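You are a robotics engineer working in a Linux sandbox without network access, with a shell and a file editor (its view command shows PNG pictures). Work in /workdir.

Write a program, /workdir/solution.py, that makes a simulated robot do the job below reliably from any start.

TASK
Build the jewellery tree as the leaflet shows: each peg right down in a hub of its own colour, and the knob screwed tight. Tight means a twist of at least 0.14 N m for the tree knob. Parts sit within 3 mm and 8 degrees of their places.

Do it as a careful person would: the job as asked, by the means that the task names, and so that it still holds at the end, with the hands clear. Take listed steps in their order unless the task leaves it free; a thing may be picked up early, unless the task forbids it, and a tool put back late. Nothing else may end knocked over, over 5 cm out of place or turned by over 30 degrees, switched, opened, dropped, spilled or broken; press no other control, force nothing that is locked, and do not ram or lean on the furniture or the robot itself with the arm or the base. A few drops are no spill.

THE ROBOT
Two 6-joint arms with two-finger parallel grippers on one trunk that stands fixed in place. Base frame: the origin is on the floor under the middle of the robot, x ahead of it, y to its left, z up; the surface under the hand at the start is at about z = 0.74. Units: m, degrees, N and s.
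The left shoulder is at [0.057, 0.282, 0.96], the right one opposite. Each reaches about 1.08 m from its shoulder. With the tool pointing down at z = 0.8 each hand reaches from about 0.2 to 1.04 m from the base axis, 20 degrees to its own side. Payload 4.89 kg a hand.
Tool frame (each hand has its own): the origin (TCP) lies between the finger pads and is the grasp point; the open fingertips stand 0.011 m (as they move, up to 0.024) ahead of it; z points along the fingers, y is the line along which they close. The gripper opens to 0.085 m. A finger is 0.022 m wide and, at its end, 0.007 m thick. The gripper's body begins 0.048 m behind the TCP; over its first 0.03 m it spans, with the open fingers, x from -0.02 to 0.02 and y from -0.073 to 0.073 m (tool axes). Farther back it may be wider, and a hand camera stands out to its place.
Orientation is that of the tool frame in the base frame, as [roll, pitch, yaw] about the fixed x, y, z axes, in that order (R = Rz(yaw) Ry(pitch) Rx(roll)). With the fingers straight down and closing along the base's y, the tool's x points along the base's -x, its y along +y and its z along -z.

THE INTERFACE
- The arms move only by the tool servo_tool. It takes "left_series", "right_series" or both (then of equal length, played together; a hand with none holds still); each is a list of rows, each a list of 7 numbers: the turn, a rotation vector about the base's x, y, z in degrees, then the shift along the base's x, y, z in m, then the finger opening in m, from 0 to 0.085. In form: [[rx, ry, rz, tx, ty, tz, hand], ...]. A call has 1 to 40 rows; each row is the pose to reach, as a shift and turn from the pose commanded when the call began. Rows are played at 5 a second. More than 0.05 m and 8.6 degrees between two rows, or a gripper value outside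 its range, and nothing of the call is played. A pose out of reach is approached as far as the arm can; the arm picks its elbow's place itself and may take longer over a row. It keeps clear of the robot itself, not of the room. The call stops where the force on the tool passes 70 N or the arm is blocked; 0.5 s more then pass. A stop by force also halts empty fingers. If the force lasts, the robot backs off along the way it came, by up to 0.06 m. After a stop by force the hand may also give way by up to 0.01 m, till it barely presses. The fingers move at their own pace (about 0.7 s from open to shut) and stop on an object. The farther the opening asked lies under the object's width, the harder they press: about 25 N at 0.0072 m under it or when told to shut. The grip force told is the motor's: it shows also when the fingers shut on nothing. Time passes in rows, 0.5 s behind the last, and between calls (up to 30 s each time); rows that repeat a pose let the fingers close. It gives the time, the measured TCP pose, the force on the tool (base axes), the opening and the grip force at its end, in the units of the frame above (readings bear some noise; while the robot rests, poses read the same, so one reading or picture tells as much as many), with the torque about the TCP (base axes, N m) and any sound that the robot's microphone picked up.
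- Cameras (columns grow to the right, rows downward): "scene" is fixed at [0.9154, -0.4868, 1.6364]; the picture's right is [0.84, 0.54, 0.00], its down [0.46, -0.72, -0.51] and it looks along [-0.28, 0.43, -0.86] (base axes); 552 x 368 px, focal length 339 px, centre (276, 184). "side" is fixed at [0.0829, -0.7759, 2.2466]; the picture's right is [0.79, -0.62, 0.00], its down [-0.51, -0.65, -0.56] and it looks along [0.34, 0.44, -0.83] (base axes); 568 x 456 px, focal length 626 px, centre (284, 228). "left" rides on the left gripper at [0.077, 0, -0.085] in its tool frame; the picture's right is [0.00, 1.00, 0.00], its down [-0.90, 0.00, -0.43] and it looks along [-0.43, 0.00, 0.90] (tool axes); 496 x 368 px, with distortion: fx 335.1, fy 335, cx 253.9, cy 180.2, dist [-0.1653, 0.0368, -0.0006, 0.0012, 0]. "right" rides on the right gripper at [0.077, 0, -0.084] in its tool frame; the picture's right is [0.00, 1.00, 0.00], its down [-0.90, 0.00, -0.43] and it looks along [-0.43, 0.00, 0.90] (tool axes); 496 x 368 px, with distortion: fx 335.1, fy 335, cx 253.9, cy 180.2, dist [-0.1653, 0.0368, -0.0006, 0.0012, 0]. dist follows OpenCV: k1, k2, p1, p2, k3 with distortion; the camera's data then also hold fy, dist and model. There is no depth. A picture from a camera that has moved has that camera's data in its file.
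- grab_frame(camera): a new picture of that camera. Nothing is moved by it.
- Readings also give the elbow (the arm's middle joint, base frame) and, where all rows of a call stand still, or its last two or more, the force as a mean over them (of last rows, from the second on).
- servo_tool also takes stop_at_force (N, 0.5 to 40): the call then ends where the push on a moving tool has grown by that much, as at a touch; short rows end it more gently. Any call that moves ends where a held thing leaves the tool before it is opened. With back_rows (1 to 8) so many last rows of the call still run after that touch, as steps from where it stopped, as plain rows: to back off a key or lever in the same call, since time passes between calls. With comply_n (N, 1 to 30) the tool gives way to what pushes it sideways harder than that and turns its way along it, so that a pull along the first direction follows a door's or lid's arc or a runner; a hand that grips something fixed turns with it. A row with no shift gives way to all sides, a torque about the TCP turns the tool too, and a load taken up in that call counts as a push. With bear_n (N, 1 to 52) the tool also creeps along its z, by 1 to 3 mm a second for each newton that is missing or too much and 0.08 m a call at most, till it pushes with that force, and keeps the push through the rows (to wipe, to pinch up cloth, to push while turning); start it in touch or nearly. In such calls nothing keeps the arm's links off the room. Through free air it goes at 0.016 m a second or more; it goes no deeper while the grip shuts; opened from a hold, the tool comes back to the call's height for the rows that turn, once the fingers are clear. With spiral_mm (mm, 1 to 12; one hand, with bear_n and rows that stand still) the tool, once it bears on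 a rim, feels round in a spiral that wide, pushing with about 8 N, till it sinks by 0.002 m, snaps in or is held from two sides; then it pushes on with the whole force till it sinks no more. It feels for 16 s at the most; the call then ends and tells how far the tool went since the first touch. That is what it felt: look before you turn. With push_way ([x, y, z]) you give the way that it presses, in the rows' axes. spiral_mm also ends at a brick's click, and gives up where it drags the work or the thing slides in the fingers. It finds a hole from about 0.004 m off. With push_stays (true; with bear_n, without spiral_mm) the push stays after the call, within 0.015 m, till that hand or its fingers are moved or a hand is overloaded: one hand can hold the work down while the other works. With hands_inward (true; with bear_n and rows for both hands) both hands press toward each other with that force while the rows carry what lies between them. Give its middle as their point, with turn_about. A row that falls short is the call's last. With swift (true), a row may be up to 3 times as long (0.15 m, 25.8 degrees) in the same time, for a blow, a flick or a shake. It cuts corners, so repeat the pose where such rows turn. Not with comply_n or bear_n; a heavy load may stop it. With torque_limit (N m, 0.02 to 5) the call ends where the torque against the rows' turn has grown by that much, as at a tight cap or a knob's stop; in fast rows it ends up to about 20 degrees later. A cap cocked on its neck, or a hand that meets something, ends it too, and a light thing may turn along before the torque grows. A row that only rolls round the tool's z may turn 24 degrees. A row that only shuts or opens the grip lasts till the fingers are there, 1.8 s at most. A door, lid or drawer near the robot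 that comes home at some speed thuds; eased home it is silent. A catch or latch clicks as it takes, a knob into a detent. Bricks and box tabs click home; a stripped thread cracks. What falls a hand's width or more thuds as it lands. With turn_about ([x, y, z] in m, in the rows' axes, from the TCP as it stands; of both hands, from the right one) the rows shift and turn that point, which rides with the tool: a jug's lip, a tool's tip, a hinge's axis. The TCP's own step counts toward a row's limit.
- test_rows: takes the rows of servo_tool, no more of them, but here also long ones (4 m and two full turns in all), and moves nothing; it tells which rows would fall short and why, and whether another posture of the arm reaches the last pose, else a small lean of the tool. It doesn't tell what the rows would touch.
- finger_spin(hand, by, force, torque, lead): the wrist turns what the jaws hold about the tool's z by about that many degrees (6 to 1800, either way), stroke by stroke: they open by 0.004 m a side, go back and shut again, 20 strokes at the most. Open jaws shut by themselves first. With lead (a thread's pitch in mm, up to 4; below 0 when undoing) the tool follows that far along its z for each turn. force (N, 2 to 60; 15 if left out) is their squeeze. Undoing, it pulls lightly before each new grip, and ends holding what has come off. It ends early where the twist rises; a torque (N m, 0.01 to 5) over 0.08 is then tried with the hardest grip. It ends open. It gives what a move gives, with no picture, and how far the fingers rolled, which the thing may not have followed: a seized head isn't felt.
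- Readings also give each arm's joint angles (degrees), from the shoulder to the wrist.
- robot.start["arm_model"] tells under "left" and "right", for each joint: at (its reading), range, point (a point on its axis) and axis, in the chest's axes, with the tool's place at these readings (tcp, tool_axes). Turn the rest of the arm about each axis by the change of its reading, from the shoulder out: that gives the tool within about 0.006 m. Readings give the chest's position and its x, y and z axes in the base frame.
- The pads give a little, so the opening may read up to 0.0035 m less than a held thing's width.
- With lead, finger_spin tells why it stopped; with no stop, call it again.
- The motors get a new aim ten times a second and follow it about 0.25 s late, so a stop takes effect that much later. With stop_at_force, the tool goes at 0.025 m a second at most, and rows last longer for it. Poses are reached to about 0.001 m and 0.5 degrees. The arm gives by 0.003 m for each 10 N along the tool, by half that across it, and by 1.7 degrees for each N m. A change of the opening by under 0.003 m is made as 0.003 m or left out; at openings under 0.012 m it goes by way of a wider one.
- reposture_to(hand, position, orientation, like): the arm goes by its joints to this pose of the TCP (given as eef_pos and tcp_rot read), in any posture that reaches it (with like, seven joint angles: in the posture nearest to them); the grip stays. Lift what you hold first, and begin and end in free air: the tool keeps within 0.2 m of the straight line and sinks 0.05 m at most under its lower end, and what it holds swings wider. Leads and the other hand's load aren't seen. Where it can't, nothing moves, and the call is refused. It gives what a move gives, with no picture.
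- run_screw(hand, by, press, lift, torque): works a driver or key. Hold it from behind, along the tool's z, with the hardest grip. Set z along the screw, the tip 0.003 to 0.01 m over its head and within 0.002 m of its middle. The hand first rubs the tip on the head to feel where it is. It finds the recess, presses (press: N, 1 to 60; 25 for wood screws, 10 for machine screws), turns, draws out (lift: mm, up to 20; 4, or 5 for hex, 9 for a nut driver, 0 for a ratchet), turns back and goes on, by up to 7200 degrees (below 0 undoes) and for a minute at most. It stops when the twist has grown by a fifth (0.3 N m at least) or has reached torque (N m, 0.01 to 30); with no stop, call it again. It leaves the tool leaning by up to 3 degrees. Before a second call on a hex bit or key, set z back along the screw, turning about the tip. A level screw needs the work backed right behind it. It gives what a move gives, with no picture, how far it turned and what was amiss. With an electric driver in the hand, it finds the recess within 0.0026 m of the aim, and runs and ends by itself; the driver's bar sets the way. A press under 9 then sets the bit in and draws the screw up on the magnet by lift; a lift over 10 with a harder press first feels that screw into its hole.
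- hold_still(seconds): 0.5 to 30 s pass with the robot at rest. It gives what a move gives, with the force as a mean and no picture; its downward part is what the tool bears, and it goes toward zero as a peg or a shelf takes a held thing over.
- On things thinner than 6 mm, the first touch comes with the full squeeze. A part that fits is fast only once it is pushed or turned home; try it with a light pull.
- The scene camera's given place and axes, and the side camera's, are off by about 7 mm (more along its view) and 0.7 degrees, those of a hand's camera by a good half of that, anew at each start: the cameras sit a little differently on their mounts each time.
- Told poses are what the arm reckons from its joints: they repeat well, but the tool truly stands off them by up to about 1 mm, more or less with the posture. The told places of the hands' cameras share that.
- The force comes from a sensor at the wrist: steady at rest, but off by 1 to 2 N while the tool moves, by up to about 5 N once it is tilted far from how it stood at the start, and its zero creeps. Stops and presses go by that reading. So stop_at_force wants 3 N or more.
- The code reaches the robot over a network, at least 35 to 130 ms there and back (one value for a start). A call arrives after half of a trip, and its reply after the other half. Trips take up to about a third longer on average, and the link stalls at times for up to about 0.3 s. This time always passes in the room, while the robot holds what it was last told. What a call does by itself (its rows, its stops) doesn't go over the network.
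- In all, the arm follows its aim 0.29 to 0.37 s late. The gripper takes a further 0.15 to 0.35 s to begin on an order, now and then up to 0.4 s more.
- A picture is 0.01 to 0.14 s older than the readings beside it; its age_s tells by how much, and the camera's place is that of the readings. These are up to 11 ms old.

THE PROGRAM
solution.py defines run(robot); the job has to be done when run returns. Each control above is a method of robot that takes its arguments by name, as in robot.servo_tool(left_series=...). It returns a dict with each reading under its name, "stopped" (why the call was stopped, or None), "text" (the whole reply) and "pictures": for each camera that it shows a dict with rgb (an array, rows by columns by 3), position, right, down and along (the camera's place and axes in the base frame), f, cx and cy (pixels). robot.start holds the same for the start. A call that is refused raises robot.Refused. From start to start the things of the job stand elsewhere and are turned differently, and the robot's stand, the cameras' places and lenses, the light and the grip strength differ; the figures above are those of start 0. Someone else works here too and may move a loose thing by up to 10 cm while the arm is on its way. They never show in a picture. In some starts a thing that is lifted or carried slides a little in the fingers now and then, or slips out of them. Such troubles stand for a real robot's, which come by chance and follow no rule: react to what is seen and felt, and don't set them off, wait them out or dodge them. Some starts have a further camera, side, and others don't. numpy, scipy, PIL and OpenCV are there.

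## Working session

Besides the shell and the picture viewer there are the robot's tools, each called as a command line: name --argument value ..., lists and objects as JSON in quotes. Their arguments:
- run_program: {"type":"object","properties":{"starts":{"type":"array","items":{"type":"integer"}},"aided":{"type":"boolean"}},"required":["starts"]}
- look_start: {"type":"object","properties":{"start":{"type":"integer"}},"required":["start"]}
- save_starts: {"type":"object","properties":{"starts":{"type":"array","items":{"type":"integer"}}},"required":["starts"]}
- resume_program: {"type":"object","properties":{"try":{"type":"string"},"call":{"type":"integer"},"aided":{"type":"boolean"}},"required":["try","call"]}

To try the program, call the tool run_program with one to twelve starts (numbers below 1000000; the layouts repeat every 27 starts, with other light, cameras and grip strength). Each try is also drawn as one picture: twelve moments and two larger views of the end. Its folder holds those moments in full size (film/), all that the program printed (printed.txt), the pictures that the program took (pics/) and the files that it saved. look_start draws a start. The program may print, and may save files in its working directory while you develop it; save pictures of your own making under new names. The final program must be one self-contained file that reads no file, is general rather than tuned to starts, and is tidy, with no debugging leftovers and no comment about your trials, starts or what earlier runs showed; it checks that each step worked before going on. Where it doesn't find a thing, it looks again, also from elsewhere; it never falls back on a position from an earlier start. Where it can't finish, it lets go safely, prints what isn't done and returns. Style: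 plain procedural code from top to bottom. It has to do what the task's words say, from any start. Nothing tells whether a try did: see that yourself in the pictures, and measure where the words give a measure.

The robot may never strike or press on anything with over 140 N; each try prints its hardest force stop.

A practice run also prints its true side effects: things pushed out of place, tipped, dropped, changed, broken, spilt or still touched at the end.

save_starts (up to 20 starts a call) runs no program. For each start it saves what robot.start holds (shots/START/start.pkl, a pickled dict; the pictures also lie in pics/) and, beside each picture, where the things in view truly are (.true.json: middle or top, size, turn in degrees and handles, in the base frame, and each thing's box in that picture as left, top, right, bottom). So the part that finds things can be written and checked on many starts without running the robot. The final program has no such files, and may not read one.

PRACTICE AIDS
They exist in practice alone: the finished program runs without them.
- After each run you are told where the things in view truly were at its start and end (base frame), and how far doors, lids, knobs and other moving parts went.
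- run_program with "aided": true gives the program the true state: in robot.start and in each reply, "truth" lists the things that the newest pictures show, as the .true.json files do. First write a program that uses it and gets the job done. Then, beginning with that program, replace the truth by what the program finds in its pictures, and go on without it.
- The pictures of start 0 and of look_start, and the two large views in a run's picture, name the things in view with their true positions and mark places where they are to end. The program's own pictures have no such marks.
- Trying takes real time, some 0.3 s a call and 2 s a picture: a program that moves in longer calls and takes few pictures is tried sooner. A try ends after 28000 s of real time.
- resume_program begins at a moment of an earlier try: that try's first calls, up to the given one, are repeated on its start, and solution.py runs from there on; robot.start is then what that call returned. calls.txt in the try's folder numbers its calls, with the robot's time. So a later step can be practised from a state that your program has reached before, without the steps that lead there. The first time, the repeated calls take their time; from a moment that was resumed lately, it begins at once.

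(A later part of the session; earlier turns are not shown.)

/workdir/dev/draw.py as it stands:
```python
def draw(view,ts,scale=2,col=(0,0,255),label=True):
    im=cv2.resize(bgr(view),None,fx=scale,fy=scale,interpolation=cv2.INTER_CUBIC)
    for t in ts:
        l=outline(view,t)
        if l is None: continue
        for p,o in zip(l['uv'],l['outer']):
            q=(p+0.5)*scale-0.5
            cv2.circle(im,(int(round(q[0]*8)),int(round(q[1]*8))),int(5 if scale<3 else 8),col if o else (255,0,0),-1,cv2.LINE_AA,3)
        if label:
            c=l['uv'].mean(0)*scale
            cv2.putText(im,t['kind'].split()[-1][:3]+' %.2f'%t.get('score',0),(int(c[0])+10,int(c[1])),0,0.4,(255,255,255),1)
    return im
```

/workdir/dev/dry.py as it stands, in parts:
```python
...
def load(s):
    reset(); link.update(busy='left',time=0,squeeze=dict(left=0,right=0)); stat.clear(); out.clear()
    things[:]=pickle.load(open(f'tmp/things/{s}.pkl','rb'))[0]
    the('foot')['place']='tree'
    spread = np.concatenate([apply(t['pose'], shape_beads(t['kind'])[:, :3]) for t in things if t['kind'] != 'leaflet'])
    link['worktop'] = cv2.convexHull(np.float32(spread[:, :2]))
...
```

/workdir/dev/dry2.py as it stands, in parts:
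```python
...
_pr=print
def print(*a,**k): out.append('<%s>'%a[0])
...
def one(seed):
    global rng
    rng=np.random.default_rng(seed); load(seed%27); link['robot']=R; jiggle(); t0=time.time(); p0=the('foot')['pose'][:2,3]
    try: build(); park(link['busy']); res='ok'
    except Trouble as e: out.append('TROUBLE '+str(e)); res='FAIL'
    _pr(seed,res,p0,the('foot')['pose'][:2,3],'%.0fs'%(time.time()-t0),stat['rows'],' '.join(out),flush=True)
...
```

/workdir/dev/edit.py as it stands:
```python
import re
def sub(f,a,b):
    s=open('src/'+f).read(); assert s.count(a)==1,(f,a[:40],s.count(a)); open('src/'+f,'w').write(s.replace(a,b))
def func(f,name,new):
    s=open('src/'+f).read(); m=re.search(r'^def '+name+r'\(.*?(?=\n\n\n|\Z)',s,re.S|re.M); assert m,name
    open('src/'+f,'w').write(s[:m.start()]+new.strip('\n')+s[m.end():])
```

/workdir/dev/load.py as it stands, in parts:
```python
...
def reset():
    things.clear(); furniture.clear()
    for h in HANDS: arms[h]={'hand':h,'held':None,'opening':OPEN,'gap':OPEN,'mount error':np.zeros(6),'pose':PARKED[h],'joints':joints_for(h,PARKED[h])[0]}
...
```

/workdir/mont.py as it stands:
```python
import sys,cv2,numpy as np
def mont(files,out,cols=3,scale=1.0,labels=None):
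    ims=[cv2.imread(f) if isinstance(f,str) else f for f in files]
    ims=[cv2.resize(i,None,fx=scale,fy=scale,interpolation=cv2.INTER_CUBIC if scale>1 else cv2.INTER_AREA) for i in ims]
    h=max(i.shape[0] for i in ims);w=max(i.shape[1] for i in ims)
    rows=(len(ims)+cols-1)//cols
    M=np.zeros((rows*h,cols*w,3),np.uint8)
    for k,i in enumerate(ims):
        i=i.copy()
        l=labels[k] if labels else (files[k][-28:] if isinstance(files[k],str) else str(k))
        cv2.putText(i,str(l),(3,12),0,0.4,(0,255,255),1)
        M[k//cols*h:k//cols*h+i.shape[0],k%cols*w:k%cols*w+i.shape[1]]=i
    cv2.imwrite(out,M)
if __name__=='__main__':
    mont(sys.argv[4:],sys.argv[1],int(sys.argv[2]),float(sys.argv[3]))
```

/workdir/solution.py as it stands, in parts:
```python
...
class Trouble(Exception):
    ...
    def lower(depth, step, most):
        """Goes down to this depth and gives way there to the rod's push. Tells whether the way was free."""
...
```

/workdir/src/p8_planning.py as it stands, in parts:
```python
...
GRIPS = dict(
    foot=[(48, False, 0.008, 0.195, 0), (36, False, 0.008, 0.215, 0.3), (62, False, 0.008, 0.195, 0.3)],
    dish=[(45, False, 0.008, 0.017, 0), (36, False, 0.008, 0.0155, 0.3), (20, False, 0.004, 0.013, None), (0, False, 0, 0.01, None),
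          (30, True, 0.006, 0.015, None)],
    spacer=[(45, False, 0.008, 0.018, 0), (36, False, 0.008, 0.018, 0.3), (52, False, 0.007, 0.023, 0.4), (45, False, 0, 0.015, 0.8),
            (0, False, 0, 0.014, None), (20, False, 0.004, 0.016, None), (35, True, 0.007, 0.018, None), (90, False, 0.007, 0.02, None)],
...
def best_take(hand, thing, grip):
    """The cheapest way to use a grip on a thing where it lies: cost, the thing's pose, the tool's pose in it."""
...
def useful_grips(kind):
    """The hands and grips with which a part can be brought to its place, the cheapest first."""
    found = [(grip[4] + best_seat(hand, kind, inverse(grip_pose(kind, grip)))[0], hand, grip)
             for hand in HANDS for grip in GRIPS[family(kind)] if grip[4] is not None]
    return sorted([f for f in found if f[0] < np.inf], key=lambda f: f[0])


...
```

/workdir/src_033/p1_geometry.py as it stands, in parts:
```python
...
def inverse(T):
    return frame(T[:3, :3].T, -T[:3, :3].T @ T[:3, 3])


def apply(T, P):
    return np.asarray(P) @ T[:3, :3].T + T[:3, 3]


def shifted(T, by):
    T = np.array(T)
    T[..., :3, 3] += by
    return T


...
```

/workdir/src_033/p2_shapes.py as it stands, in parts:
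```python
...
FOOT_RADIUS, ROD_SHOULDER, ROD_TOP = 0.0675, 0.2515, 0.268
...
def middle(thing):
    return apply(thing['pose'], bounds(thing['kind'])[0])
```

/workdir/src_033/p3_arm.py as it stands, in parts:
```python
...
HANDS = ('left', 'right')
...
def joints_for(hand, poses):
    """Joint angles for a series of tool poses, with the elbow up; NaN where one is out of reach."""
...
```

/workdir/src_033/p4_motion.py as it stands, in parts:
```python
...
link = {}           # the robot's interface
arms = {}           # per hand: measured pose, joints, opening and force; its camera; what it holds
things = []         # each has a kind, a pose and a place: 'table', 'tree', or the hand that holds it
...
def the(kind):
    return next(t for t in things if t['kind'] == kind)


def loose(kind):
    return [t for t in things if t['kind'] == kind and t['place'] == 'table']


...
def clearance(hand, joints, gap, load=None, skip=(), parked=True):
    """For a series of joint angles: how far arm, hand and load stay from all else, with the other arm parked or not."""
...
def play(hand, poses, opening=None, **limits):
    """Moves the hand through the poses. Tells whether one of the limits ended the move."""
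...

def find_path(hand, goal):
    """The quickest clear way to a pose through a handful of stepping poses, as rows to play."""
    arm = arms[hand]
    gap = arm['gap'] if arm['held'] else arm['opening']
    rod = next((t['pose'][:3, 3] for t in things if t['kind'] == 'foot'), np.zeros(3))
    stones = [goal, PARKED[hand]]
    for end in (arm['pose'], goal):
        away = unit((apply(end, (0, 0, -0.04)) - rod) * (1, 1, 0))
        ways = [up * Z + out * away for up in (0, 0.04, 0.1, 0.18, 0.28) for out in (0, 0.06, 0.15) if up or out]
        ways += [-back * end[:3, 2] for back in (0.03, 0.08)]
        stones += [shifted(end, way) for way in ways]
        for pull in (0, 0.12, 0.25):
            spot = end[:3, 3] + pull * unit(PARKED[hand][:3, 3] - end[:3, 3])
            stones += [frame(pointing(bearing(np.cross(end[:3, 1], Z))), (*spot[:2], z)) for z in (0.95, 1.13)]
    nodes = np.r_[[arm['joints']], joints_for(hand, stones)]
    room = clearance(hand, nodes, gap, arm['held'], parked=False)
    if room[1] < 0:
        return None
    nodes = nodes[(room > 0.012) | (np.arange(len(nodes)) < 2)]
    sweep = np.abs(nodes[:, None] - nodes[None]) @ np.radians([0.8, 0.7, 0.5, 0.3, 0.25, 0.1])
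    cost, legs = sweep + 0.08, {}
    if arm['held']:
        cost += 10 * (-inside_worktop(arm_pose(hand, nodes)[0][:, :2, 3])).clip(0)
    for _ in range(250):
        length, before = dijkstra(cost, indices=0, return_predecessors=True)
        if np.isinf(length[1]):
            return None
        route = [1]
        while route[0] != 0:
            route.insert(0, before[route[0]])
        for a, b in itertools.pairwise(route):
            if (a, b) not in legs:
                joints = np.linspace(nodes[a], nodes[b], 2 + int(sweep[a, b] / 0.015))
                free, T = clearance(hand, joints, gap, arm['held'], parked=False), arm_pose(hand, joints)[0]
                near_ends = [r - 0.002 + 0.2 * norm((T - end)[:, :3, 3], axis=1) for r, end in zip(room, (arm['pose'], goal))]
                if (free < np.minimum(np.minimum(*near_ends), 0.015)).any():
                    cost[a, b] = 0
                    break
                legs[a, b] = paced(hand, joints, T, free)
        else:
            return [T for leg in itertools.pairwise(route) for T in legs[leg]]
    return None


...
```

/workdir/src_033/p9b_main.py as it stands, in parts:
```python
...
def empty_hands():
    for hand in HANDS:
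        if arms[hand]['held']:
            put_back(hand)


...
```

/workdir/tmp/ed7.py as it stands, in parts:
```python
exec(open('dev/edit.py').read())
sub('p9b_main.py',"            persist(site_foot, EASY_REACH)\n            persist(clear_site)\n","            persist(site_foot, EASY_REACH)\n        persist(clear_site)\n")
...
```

```bash
cd /workdir && cat src/p6_finding.py; cat build.sh
```

```text
# ---------------------------------------------------------------- finding things

CELL = 0.002
GRID = np.stack(np.meshgrid(np.arange(0.3, 1.2, CELL), np.arange(-0.7, 0.7, CELL), indexing='ij'), -1)
KIT = {'foot': 1, 'dish': 1, **{c + ' hub': 1 for c in TIERS}, 'knob': 1, **{c + ' peg': 4 for c in TIERS}, 'spacer': 3}


def top_map(view, plane, height):
    """A colour plane as it would lie on the grid at this height, and which cells the picture covers."""
    uv = project(view, np.dstack([GRID, np.full(GRID.shape[:2], height)])).astype(np.float32)
    return cv2.remap(view['planes'][plane], uv, None, cv2.INTER_LINEAR, borderMode=cv2.BORDER_REPLICATE), in_picture(view, uv)


def bright_shape(views, height, outlines):
    """Which of these flat outlines (points, inward normals) has the most light inside its edge, and where."""
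    slopes, cover = np.zeros((2, *GRID.shape[:2]), np.float32), 1
    for view in views:
        light, covered = top_map(view, 'light', height)
        slope = np.array(np.gradient(cv2.GaussianBlur(light, (0, 0), 1.2)))
        slopes += covered * slope / (norm(slope, axis=0) + 0.025)
        cover = cover + covered
    best = (-1, 0, None)
    for k, (P, inward) in enumerate(outlines):
        half = int(np.abs(P).max() / CELL) + 2
        kernels = np.zeros((2, 2 * half + 1, 2 * half + 1), np.float32)
        kernels[(slice(None), *(half + np.round(P / CELL).astype(int)).T)] = inward.T / len(P)
        match = sum(cv2.filter2D(np.float32(s / np.maximum(cover - 1, 1)), -1, kernel, borderType=cv2.BORDER_CONSTANT)
                    for s, kernel in zip(slopes, kernels))
        best = max(best, (match.max(), k, tuple(GRID.reshape(-1, 2)[match.argmax()])))
    return best


def foot_guess(views):
    P = circle(np.zeros(3), Z, FOOT_RADIUS, 120)[0][:, :2]
    match, _, spot = bright_shape(views, TABLE + HEIGHT['foot'], [(P, -unit(P))])
    return [dict(kind='foot', pose=frame(p=(*spot, TABLE)), place='table')] if match > 0.25 else []


@functools.cache
def rests(kind):
    """The ways a thing can lie on the table, each with the middle of its thickest place over the origin."""
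    sort = family(kind)
    turns = dict(dish=[np.eye(3), turn(Y, 180)], spacer=[np.eye(3), turn(Y, 90)], knob=[np.eye(3), turn(Y, 90)], peg=[turn(Y, 90), turn(Y, 88.3)],
                 hub=[np.eye(3), turn(Y, 180), turn(Y, 90) @ turn(Z, 45 - SOCKET_BEARING.get(kind.split()[0], 0))])[sort]
    b = shape_beads(kind)
    thickest = b[b[:, 3].argmax(), :3] if sort == 'peg' else bounds(kind)[0]
    poses = [frame(R, (*-(R @ thickest)[:2], TABLE - (b[:, :3] @ R[2] - b[:, 3]).min())) for R in turns]
    if sort == 'peg':
        poses[0][2, 3] = TABLE + RACK_HEIGHT
    return [(T, apply(T, thickest)[2]) for T in poses]


@functools.cache
def core_and_halo(kind, rest):
    """Points just inside and just outside a resting thing."""
    T, height = rests(kind)[rest]
    P = np.stack(np.meshgrid(np.arange(-0.12, 0.06, 0.0025), np.arange(-0.06, 0.06, 0.0025), [height]), -1).reshape(-1, 3)
    d = distance(shape(kind), apply(inverse(T), P))
    return [Q[::1 + len(Q) // 70] for Q in (P[(d < -0.001) & (d > -0.007)], P[(d > 0.002) & (d < 0.005)])]


def guesses(view, kind):
    """Rough poses at which blobs of the right colour and size might be this kind of thing."""
    if kind == 'foot':
        return foot_guess([view])
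    plane, least, _ = PAINT[kind.split()[0]]
    radius = dict(dish=0.046, hub=0.024, knob=0.014, spacer=0.012, peg=0.008)[family(kind)] / CELL
    image, covered = top_map(view, plane, TABLE + 0.015)
    image = np.minimum(image, 2.2 * least)
    blobs = cv2.GaussianBlur(image, (0, 0), 0.55 * radius) - cv2.GaussianBlur(image, (0, 0), 1.3 * radius)
    spots = GRID[(blobs == cv2.dilate(blobs, np.ones((5, 5)))) & (blobs > 0.22 * least) & covered]
    spots = np.c_[spots, np.full(len(spots), TABLE + 0.015)]
    eye, found = camera_of(view)[:3, 3], []
    for spot, (k, (T, height)) in itertools.product(spots[~hidden(view, spots)], enumerate(rests(kind))):
        spot = (eye + (spot - eye) * (height - eye[2]) / (spot[2] - eye[2])) * (1, 1, 0)
        spun = family(kind) == 'hub' or abs(T[2, 2]) < 0.5
        swings = Rotation.from_euler('z', np.arange(0, 360 if spun else 1, 3)[:, None], degrees=True).as_matrix()
        inside, outside = (np.minimum(sample(view['planes'][plane], project(view, spot + P @ swings.transpose(0, 2, 1))), 2.2 * least).mean(1)
                           for P in core_and_halo(kind, k))
        best = np.argmax(inside - outside)
        if inside[best] > 0.8 * least and outside[best] < 0.8 * inside[best]:
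            found.append(dict(kind=kind, pose=frame(swings[best], spot) @ T, place='table', score=(inside - outside)[best]))
    return sorted(found, key=lambda t: -t['score'])[:5 * KIT[kind] + 2]


def leaflet_guess(views):
    """The leaflet's lower edge is the one bright straight edge of its length on the table."""
    along = np.arange(-0.3, 0.3, 2 * CELL)
    sign = np.where(np.abs(along) < LEAFLET_WIDTH / 2, 1.4, -1.4)[:, None]
    yaws = np.arange(-25, 25.1, 1.0)
    match, k, spot = bright_shape(views, TABLE, [(np.outer(along, heading(a + 90)[:2]), sign * heading(a)[:2]) for a in yaws])
    return dict(kind='leaflet', pose=frame(turn(Z, yaws[k]), (*spot, TABLE)), place='table', score=match)


def missing(kind):
    return KIT[kind] - sum(t['kind'] == kind for t in things)


def rate(views, thing):
    """Notes on a thing how well it fits the views; the rank settles rivalries for one blob."""
    thing['score'], inner, points = agreement(views, thing)
    thing['rank'] = thing['score'] + (0.04 * racked(thing) if family(thing['kind']) == 'peg' else 0.3 * inner) - 3 / (points + 1)
    return thing['score'] if points > 25 else 0.0


def sightings(views, kind, slack=ON_TABLE):
    """Candidates for a kind of thing, each fitted to the one view that suggested it, the best first."""
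    found = []
    for view in views:
        for thing in guesses(view, kind):
            fit([view], [thing], slack, (5, 3))
            if rate([view], thing) > 0.45:
                found.append({**thing, 'view': view})
    return sorted(found, key=lambda t: -t['rank'])


def taken(thing):
    """Whether a known thing fills the place of a candidate, or one of its kind explains its blob."""
    P = shape_beads(thing['kind'])
    P, radius, eye = apply(thing['pose'], P[P[:, 3] > 0, :3]), P[P[:, 3] > 0, 3], camera_of(thing['view'])[:3, 3]
    for known in things:
        back, solids = inverse(known['pose']), shape(known['kind'])
        if (distance(solids, apply(back, P)) < radius - 0.0035).mean() > 0.15:
            return True
        if known['kind'] == thing['kind'] and np.isfinite(ray_depth(solids, apply(back, eye), unit(P - eye) @ back[:3, :3].T)).mean() > 0.5:
            return True
    return False


def distinct(candidates):
    kept = []
    for thing in candidates:
        if not any(norm(middle(thing) - middle(t)) < 0.004 and thing['pose'][:3, 2] @ t['pose'][:3, 2] > 0.99 for t in kept):
            kept.append(thing)
    return kept


def propped(views, kind):
    """Candidates that lie on or against something else."""
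    found = []
    for thing in distinct([t for t in sightings(views, kind, TILTED) if not taken(t)])[:8]:
        ray = camera_of(thing['view'])[:3, 3] - middle(thing)
        for lift in (0, 0.012, 0.024):
            found.append({**thing, 'pose': shifted(thing['pose'], lift * ray / ray[2]), 'propped': True})
            fit(views, found[-1:], ANYWHERE, (8, 5, 3, 2, 2))
    return found


def find(views, kind, anywhere=False):
    """Adds the things of a kind that the views show and that are not yet known."""
    rivals = distinct([t for t in sightings(views, kind) if not taken(t)])
    for thing in rivals:
        fit(views, [thing], ON_TABLE, (4, 2.5, 2))
    rivals += propped(views, kind) if anywhere else []
    for thing in sorted([t for t in rivals if rate(views, t) > 0.55], key=lambda t: 0.06 * ('propped' in t) - t['rank']):
        if missing(kind) and not taken(thing):
            things.append(thing)


def racked(peg):
    return abs(middle(peg)[2] - TABLE - RACK_HEIGHT) < 0.002 and abs(peg['pose'][2, 2]) < 0.02


def place_rack(colour):
    """A rack lies under its four pegs, as long as they are all there."""
    pegs = [t for t in loose(colour + ' peg') if racked(t)]
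    if len(pegs) == 4 and all(norm(middle(a) - middle(b)) < 0.14 for a, b in itertools.combinations(pegs, 2)):
        centre, along = np.mean([middle(t) for t in pegs], 0), np.sum([t['pose'][:3, 2] for t in pegs], 0)
        forget(*loose(colour + ' rack'))
        things.append(dict(kind=colour + ' rack', pose=frame(turn(Z, bearing(along)), (*centre[:2], TABLE)), place='table'))


def calibrate(views):
    """Works out how the hand cameras really sit, from the upright things of which there is only one."""
    for kind in [k for k, count in KIT.items() if count == 1]:
        best = [[t for t in sightings([view], kind) if t['pose'][2, 2] > 0.9][:1] for view in views]
        seen = [t for ts in best for t in ts]
        if seen:
            spots = np.array([t['pose'][:3, 3] for t in seen])
            near = norm(spots[:, None] - spots, axis=2) < 0.03
            k = np.argmax((near + 0.01 * np.eye(len(seen))) @ [t['score'] - 0.45 for t in seen])
            things.append({**seen[k], 'pose': frame(seen[k]['pose'][:3, :3], spots[near[k]].mean(0))})
    fit(views, things, ON_TABLE, (14, 10, 7, 5, 3), calibrate=True)
    things.clear()


#!/bin/bash
cd /workdir
if [ "$1" = final ]; then cat src/p*.py | grep -v '^ *note(' > solution.py; else cat src/p*.py dev/note.py $1 > solution.py; fi
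python -c "import solution"
```

```bash
cd /workdir && sleep 575; cat tmp/dry2_?.txt | wc -l;  cat tmp/dry2_?.txt | grep -E "FAIL|<|UNREACH" | cut -c1-420
```

```text
46
```

```bash
cd /workdir && sleep 578; cat tmp/dry2_?.txt | wc -l
```

```text
74
```

```bash
cd /workdir && sleep 578; cat tmp/dry2_?.txt | wc -l
```

```text
102
```

```bash
cd /workdir && sleep 578; cat tmp/dry2_?.txt | wc -l
```

```text
132
```

```bash
cd /workdir && sleep 570; cat tmp/dry2_?.txt | wc -l;  cat tmp/dry2_?.txt | grep -E "FAIL|<|UNREACH|Error" | cut -c1-520
```

```text
157
57 FAIL [0.781 0.032] [0.7  0.02] 34s 1020 diR spL huR F14 t48L t48L t48L <Mishap: no clear way for the left arm.> survey <Mishap: no teal peg can be taken.> survey <Mishap: no teal peg can be taken.> survey <Mishap: no teal peg can be taken.> survey <Mishap: no teal peg can be taken.> survey <Mishap: no teal peg can be taken.> survey <Mishap: no teal peg can be taken.> survey <Mishap: no teal peg can be taken.> TROUBLE too many mishaps in one step
```

```bash
cd /workdir; pgrep -af dry2 | cut -c1-60; cat tmp/dry2_?.txt | wc -l;  cat tmp/dry2_?.txt | grep -E "FAIL|<|UNREACH|Error" | cut -c1-520; diff -r src src_033 | head -20
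```

```text
162
57 FAIL [0.781 0.032] [0.7  0.02] 34s 1020 diR spL huR F14 t48L t48L t48L <Mishap: no clear way for the left arm.> survey <Mishap: no teal peg can be taken.> survey <Mishap: no teal peg can be taken.> survey <Mishap: no teal peg can be taken.> survey <Mishap: no teal peg can be taken.> survey <Mishap: no teal peg can be taken.> survey <Mishap: no teal peg can be taken.> survey <Mishap: no teal peg can be taken.> TROUBLE too many mishaps in one step
diff -r src/p8_planning.py src_033/p8_planning.py
125,126d124
<     loaded = clearance(hand, joints_for(hand, ways[:, 4:6]), WIDTH[family(kind)], {'kind': kind, 'in hand': in_hand})
<     cost[loaded.reshape(-1, 2).min(1) < 0.005] = np.inf             # at the sighting poses
diff -r src/p9a_actions.py src_033/p9a_actions.py
77c77
<     """Returns the held part to where it was taken, to be taken otherwise. Without a way there, sets it down where it is."""
---
>     """Returns the held part to where it was taken. Without a way there, sets it down where it is."""
80d79
<     part.setdefault('failed grips', []).append(tool)
```

```bash
cd /workdir && cat > /tmp/t2.py <<'E'
import sys; sys.argv=sys.argv[:1]
exec(open('dev/dry2.py').read())
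import traceback
_fp=find_path
def find_path(hand,goal):
    r=_fp(hand,goal)
    if r is None:
        a=arms[hand]; gap=a['gap'] if a['held'] else a['opening']
        _pr('NOPATH',[f.name for f in traceback.extract_stack()[-4:-1]],hand,a['pose'][:3,3],a['joints'],goal[:3,3],joints_for(hand,goal),clearance(hand,np.r_[[a['joints']],joints_for(hand,goal)],gap,a['held'],parked=False),clearance(hand,joints_for(hand,goal),gap), bool(a['held']))
        pickle.dump((things,arms,{k:v for k,v in link.items() if k!='robot'},goal),open('tmp/np.pkl','wb'))
    return r
def persist(step,*a):
    try: return step(*a)
    except Trouble as e:
        empty_hands()
        _pr([ (round(c,2),h,g[0]) for c,h,g in useful_grips('teal peg')])
        p=loose('teal peg')[0]; _pr(middle(p),p['pose'][:3,2],len(p.get('failed grips',[])))
        _pr([(h,g[0],g[1],round(best_take(h,p,g)[0],2)) for h in HANDS for g in GRIPS['peg']])
        raise
one(57)
E
python /tmp/t2.py
```

```text
NOPATH ['mount', 'line_up', 'travel'] left [0.736 0.002 0.997] [  9.425  40.397  64.835  99.495  46.286 146.154] [0.782 0.025 0.9  ] [[  6.931  49.428  63.906 107.476  45.08  144.15 ]] [0.014 0.015] [0.042] True
NOPATH ['persist', 'empty_hands', 'put_back'] left [0.736 0.002 0.997] [  9.425  40.397  64.835  99.495  46.286 146.154] [0.645 0.171 0.816] [[  7.171  48.387  67.918  80.788  80.421 163.776]] [0.014 0.012] [0.012] True
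[(np.float64(0.45), 'left', 48), (np.float64(0.67), 'left', 57), (np.float64(0.7), 'right', 48), (np.float64(0.73), 'left', 41), (np.float64(0.78), 'right', 41), (np.float64(1.25), 'right', 57)]
[ 0.735 -0.012  0.778] [ 0.77  -0.12   0.626] 1
[('left', 48, True, np.float64(inf)), ('left', 41, True, np.float64(inf)), ('left', 57, True, np.float64(inf)), ('left', 66, True, np.float64(inf)), ('left', 76, True, np.float64(inf)), ('left', 90, True, np.float64(inf)), ('left', 90, True, np.float64(inf)), ('left', 90, True, np.float64(inf)), ('left', 70, True, np.float64(inf)), ('left', 115, True, np.float64(inf)), ('left', 120, True, np.float64(inf)), ('left', 90, False, np.float64(inf)), ('left', 90, False, np.float64(inf)), ('left', 70, False, np.float64(inf)), ('left', 115, False, np.float64(inf)), ('left', 120, False, np.float64(inf)), ('right', 48, True, np.float64(inf)), ('right', 41, True, np.float64(inf)), ('right', 57, True, np.float64(inf)), ('right', 66, True, np.float64(inf)), ('right', 76, True, np.float64(inf)), ('right', 90, True, np.float64(inf)), ('right', 90, True, np.float64(inf)), ('right', 90, True, np.float64(inf)), ('right', 70, True, np.float64(inf)), ('right', 115, True, np.float64(inf)), ('right', 120, True, np.float64(inf)), ('right', 90, False, np.float64(inf)), ('right', 90, False, np.float64(inf)), ('right', 70, False, np.float64(inf)), ('right', 115, False, np.float64(inf)), ('right', 120, False, np.float64(inf))]
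57 FAIL [0.781 0.032] [0.7  0.02] 18s 1020 diR spL huR F14 t48L t48L t48L TROUBLE no clear way for the left arm
```

```bash
cd /workdir && cat > /tmp/t3.py <<'E'
exec(open('dev/load.py').read())
reset()
t,a,l,goal=pickle.load(open('tmp/np.pkl','rb')); things[:]=t; arms.update(a); link.update(l)
hand='left'; arm=arms[hand]; T=arm['pose']
print(T, the('foot')['pose'][:3,3], arm['held']['pose'][:3,2:])
print('rod top in tool',apply(inverse(T),apply(the('foot')['pose'],[(0,0,ROD_TOP),(0,0,0.2),(0,0,.15)])))
for name,d in (('up',Z),('x',T[:3,0]),('-x',-T[:3,0]),('y',T[:3,1]),('-y',-T[:3,1]),('z',T[:3,2]),('-z',-T[:3,2])):
    print(name,clearance(hand,joints_for(hand,[shifted(T,s*d) for s in np.arange(0,0.1,0.01)]),arm['gap'],arm['held'],parked=False))
E
python /tmp/t3.py
```

```text
[[ 0.787 -0.588 -0.184  0.736]
 [-0.539 -0.511 -0.67   0.002]
 [ 0.3    0.627 -0.719  0.997]
 [ 0.    -0.     0.     1.   ]] [0.7  0.02 0.74] [[ 0.77   0.692]
 [-0.12  -0.005]
 [ 0.626  0.949]]
rod top in tool [[-0.035  0.019 -0.013]
 [-0.055 -0.023  0.036]
 [-0.07  -0.055  0.072]]
up [0.014 0.014 0.014 0.014 0.014 0.016 0.018 0.021 0.027 0.035]
x [0.014 0.019 0.026 0.034 0.043 0.05  0.05  0.05  0.05  0.05 ]
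-x [ 0.014  0.004 -0.    -0.004 -0.007 -0.007 -0.009 -0.007 -0.004 -0.003]
y [0.014 0.014 0.015 0.015 0.014 0.018 0.021 0.024 0.03  0.037]
-y [0.014 0.008 0.005 0.005 0.007 0.012 0.019 0.026 0.033 0.04 ]
z [ 0.014  0.015  0.014  0.014  0.013  0.013  0.005 -0.001 -0.008 -0.017]
-z [ 0.014  0.007  0.    -0.004 -0.006 -0.002  0.004  0.014  0.021  0.029]
```

```bash
cd /workdir && cat > /tmp/e.py <<'E'
exec(open('dev/edit.py').read())
sub('p4_motion.py','''def find_path(hand, goal):
    """The quickest clear way to a pose through a handful of stepping poses, as rows to play."""
''','''def find_path(hand, goal):
    """A clear way to a pose, as rows to play: a roomy one if there is any, else a narrow one."""
    return next(filter(None, (quickest_way(hand, goal, margin) for margin in (0.015, 0.008, 0.004))), None)


def quickest_way(hand, goal, margin):
    """The quickest way through a handful of stepping poses that keeps this margin, except near its ends."""
''')
sub('p4_motion.py',"""        ways += [-back * end[:3, 2] for back in (0.03, 0.08)]
""","""        ways += [far * way for far in (0.03, 0.08) for way in (-end[:3, 2], end[:3, 0], end[:3, 1], -end[:3, 1])]
""")
sub('p4_motion.py',"nodes = nodes[(room > 0.012) |","nodes = nodes[(room > 0.8 * margin) |")
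sub('p4_motion.py',"np.minimum(np.minimum(*near_ends), 0.015)","np.minimum(np.minimum(*near_ends), margin)")
E
python /tmp/e.py && python dev/dry2.py 57 6 33 | cut -c1-250; grep -E "^(6|33) " tmp/dry2_?.txt | cut -c1-250
```

```text
57 ok [0.781 0.032] [0.7  0.02] 62s 2743 diR spL huR F14 t48L t48L t48L t57L spL huR p76L0.6 p76L0.6 Sp p57L Sp p57L spR huR y48R y48R y48R y48R0.8 Sk knR
6 ok [ 0.701 -0.041] [ 0.701 -0.041] 48s 2324 diL spR huR t48L t48L t48L t48L spL huR p66L p57L p66L p66L spR huR y48R y48R y48R y48R0.6 knL
33 ok [ 0.719 -0.024] [ 0.719 -0.024] 45s 2278 diL spL huL t48L t48L t48L t48L0.6 spR huR p66L p57L p66L p57L spR huR y48R y48R y48R y48R0.8 knL
tmp/dry2_a.txt:6 ok [ 0.701 -0.041] [ 0.701 -0.041] 39s 2331 diL spR huR t48L t48L t48L t48L spL huR p66L p57L p66L p66L spR huR y48R y48R y48R y48R0.6 knL
tmp/dry2_b.txt:33 ok [ 0.719 -0.024] [ 0.719 -0.024] 44s 2273 diL spL huL t48L t48L t48L t48L0.6 spR huR p66L p57L p66L p57L spR huR y48R y48R y48R y48R0.8 knL
```

```bash
cd /workdir && ./build.sh final && wc solution.py && (python -m pyflakes solution.py 2>&1 | head; true) && python - <<'E'
import ast,re,collections
s=open('solution.py').read(); t=ast.parse(s)
loads=collections.Counter(n.id for n in ast.walk(t) if isinstance(n,ast.Name) and isinstance(n.ctx,ast.Load))
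for n in t.body:
    if isinstance(n,(ast.FunctionDef,ast.ClassDef)) and not loads[n.name]: print('unused func',n.name)
    if isinstance(n,ast.Assign):
        for m in ast.walk(n):
            if isinstance(m,ast.Name) and isinstance(m.ctx,ast.Store) and not loads[m.id]: print('unused global',m.id)
for f in ast.walk(t):
    if isinstance(f,ast.FunctionDef):
        L={n.id for n in ast.walk(f) if isinstance(n,ast.Name) and isinstance(n.ctx,ast.Load)}
        S={n.id for n in ast.walk(f) if isinstance(n,ast.Name) and isinstance(n.ctx,ast.Store)}|{a.arg for a in f.args.args}
        if S-L-{'_'}: print(f.name,S-L-{'_'})
print(collections.Counter(min(len(l)//10*10,160) for l in s.splitlines() if len(l)>=120))
print(set(re.findall(r"link\['([a-z ]+)'\]",s)))
print([l for l in s.splitlines() if 'note' in l.lower()])
E
grep -n "#" solution.py | grep -v -- '-----' | sed 's/.*#/#/' 
```

```text
 1979 12034 92895 solution.py
python3.13: No module named pyflakes
unused func run
still_there {'before'}
Counter({120: 46, 130: 17, 140: 6})
{'robot', 'worktop', 'busy'}
['    """Notes on a thing how well it fits the views; the rank settles rivalries for one blob."""', '    """Takes note of a part that has slid down the rod to its place by itself."""']
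# from a face of the square bore
# of a peg's axis on its rack
# between the pads
# either way, about the square rod
# the right arm; the left one is its mirror image
# the robot's interface
# per hand: measured pose, joints, opening and force; its camera; what it holds
# each has a kind, a pose and a place: 'table', 'tree', or the hand that holds it
# solids that never move
# clearances are not told apart beyond this
# plane, least and most
# how far a fit may shift and turn a thing
# it glints white in places, and in the hand it mirrors the room
# in the tool frame
# whatever may stand on the table
# stubby parts hardly show a tilt
# from the tool's z, of what the camera sees well past the hand
# A grip: the fingers' tilt from the part's axis, whether the camera is toward the part's upper end, how far the
# fingertips reach past the axis and their height along it (on a peg, from its middle), and a cost.
# A cost of None marks a grip that is only good for shifting the part to a handier place.
# the dish is hollow
# at the sighting poses
# N/m, of the arm
# under the rod's top
# a part that stands out farther is not right down
# more than any peg's friction in its socket
# N m: the twist asked for, and the least that will do
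# it bears on the rim
# it has come off and is held
# enough for threading, and for working all round the tree
```

```bash
cd /workdir && grep -nE '^.{127,}$' src/p*.py | grep -v ' note(' | cut -c5-
```

```text
p2_shapes.py:40:        solids = [cone(up(0), up(HEIGHT['foot']), FOOT_RADIUS, sides=4), block(up(ROD_SHOULDER / 2), (a, a, ROD_SHOULDER / 2)),
p2_shapes.py:51:        return [block(up(-0.0002), (a, a, 0.0002))] + [crease(R @ (a, -0.85 * a, 0), R @ (a, 0.85 * a, 0), 14) for R in quarters]
p4_motion.py:97:    other_tool, other_limb, other_radius = arm_pose(other, joints_for(other, PARKED[other]) if parked else arms[other]['joints'])
p4_motion.py:228:    time = np.r_[0, np.cumsum(np.maximum(norm(np.diff(T[:, :3, 3], axis=0), axis=1) / step, swing / np.minimum(300 * step, 7.5)))]
p5_pictures.py:3:PAINT = dict(dish=('yellow', 0.4, 3), spacer=('yellow', 0.24, 3), knob=('yellow', 0.17, 0.6), foot=('light', 0, 9), square=('light', 0, 9),
p5_pictures.py:41:    bent = np.stack([x * gain + 2 * p1 * x * y + p2 * (r2 + 2 * x * x), y * gain + p1 * (r2 + 2 * y * y) + 2 * p2 * x * y], -1)
p5_pictures.py:50:    xy = cv2.undistortPointsIter(np.reshape(uv, (-1, 1, 2)).astype(float), view['lens'], view['dist'], None, None, (3, 20, 1e-6))
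p5_pictures.py:132:            J[:, j * slack.shape[1]:(j + 1) * slack.shape[1]] = np.c_[W, np.radians(np.cross(apply(camera, C) - middle(thing), W))] @ slack
p5_pictures.py:193:    beginnings += [(z * (1 + k / 12), (12, 8, 5, 3, 2, 2)) for k, z in enumerate(np.random.default_rng(0).normal(size=(36, slack.shape[1])))]
p6_finding.py:43:    turns = dict(dish=[np.eye(3), turn(Y, 180)], spacer=[np.eye(3), turn(Y, 90)], knob=[np.eye(3), turn(Y, 90)], peg=[turn(Y, 90), turn(Y, 88.3)],
p6_finding.py:78:        inside, outside = (np.minimum(sample(view['planes'][plane], project(view, spot + P @ swings.transpose(0, 2, 1))), 2.2 * least).mean(1)
p6_finding.py:102:    thing['rank'] = thing['score'] + (0.04 * racked(thing) if family(thing['kind']) == 'peg' else 0.3 * inner) - 3 / (points + 1)
p6_finding.py:125:        if known['kind'] == thing['kind'] and np.isfinite(ray_depth(solids, apply(back, eye), unit(P - eye) @ back[:3, :3].T)).mean() > 0.5:
p7_looking.py:4:OVERVIEWS = ((0.58, -0.38, 0, -15), (0.76, -0.33, 0, -2), (0.74, -0.15, 0, 22), (0.8, -0.04, -70, -10), (0.58, -0.22, 80, -15))
p7_looking.py:45:            spread = np.concatenate([apply(t['pose'], shape_beads(t['kind'])[:, :3]) for t in things if t['kind'] != 'leaflet'])
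p7_looking.py:84:    """Measures the foot or a hub from close by, beginning at each of these turns. Tells whether it shows near where it was."""
p7_looking.py:119:    costs = {hand: strain(hand, poses[:, None], OPEN) + 0.3 * (hand != link['busy']) + 2 * np.sin(np.radians(yaws)) ** 2 for hand in HANDS}
p7_looking.py:214:    for tilt in (0.1, 3) if trust_tilt and family(held['kind']) in ('spacer', 'hub') else (3,):     # stubby parts hardly show a tilt
p7_looking.py:216:        score = fit_well(views, held, np.c_[np.diag([0.002, 0.001, 0.002, 0.5, tilt, 0.5]), np.r_[0, 0, 0, 2 * before[:3, 2]]])
p7_looking.py:237:        load = [t for t in things if t['place'] == 'table' and (np.abs(apply(inverse(rack['pose']), middle(t))[:2]) < (0.02, 0.08)).all()]
p8_planning.py:12:    dish=[(45, False, 0.008, 0.017, 0), (36, False, 0.008, 0.0155, 0.3), (20, False, 0.004, 0.013, None), (0, False, 0, 0.01, None),
p8_planning.py:14:    spacer=[(45, False, 0.008, 0.018, 0), (36, False, 0.008, 0.018, 0.3), (52, False, 0.007, 0.023, 0.4), (45, False, 0, 0.015, 0.8),
p8_planning.py:15:            (0, False, 0, 0.014, None), (20, False, 0.004, 0.016, None), (35, True, 0.007, 0.018, None), (90, False, 0.007, 0.02, None)],
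p8_planning.py:17:         (0, False, 0, 0.014, None), (20, False, 0.004, 0.017, None), (35, True, 0.007, 0.02, None), (90, False, 0.01, 0.017, None),
p8_planning.py:19:    knob=[(0, False, 0, 0.004, 0), (25, False, 0.004, 0.008, None), (45, False, 0.003, 0.011, None), (40, True, 0.003, 0.011, None)],
p8_planning.py:23:           for tilt, reach, along in ((90, 0.007, 0), (90, 0.004, 0), (70, 0.004, -0.005), (115, 0.003, 0.006), (120, -0.0013, 0.006))]])
p8_planning.py:101:    poses = [shifted(tool, up * Z + aside * tool[:3, 1]) for aside, up in ways.get(family(kind), ((-0.03, 0.025), (0.03, 0.025)))]
p8_planning.py:114:        options = [(slot, roll - level) for slot in range(4) if slot not in taken_slots for roll in (0, -12, 12, -25, 25, -40, 40, -55, 55)]
p8_planning.py:176:    worth = np.minimum(room, 0.1) - 0.1 * norm(spots - middle(thing)[:2], axis=1) - 0.3 * (farther_reach(spots) - 0.78).clip(0)
p8_planning.py:247:    free = best_fetch([thing], [(0, hand, grip) for hand in HANDS for grip in GRIPS[family(thing['kind'])] if grip[4] is not None])
p9a_actions.py:44:    thing.update({'place': 'tree' if sort == 'foot' else hand, 'taken by': hand, 'taken at': tool, 'in hand': slip @ inverse(own)})
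p9a_actions.py:158:    """Lowers the held part down the rod, turning a hub until it takes the square. Tells whether it came to rest on the stack."""
p9a_actions.py:223:    pushes = [shove(hand, by, way, origin, zero)[1] for by, way in ((0.002, outward), (0.005, across), (-0.005, across), (-0.002, outward))]
p9a_actions.py:279:    reply = link['robot'].finger_spin(hand=hand, by=degrees, force=15, lead=math.copysign(1000 * THREAD_PITCH, degrees), **torque)
p9a_actions.py:324:                glide(hand, shifted(arms[hand]['pose'], (0.012 + (entry - arms[hand]['pose'])[:3, 3] @ outward) * outward), 0.005)
```

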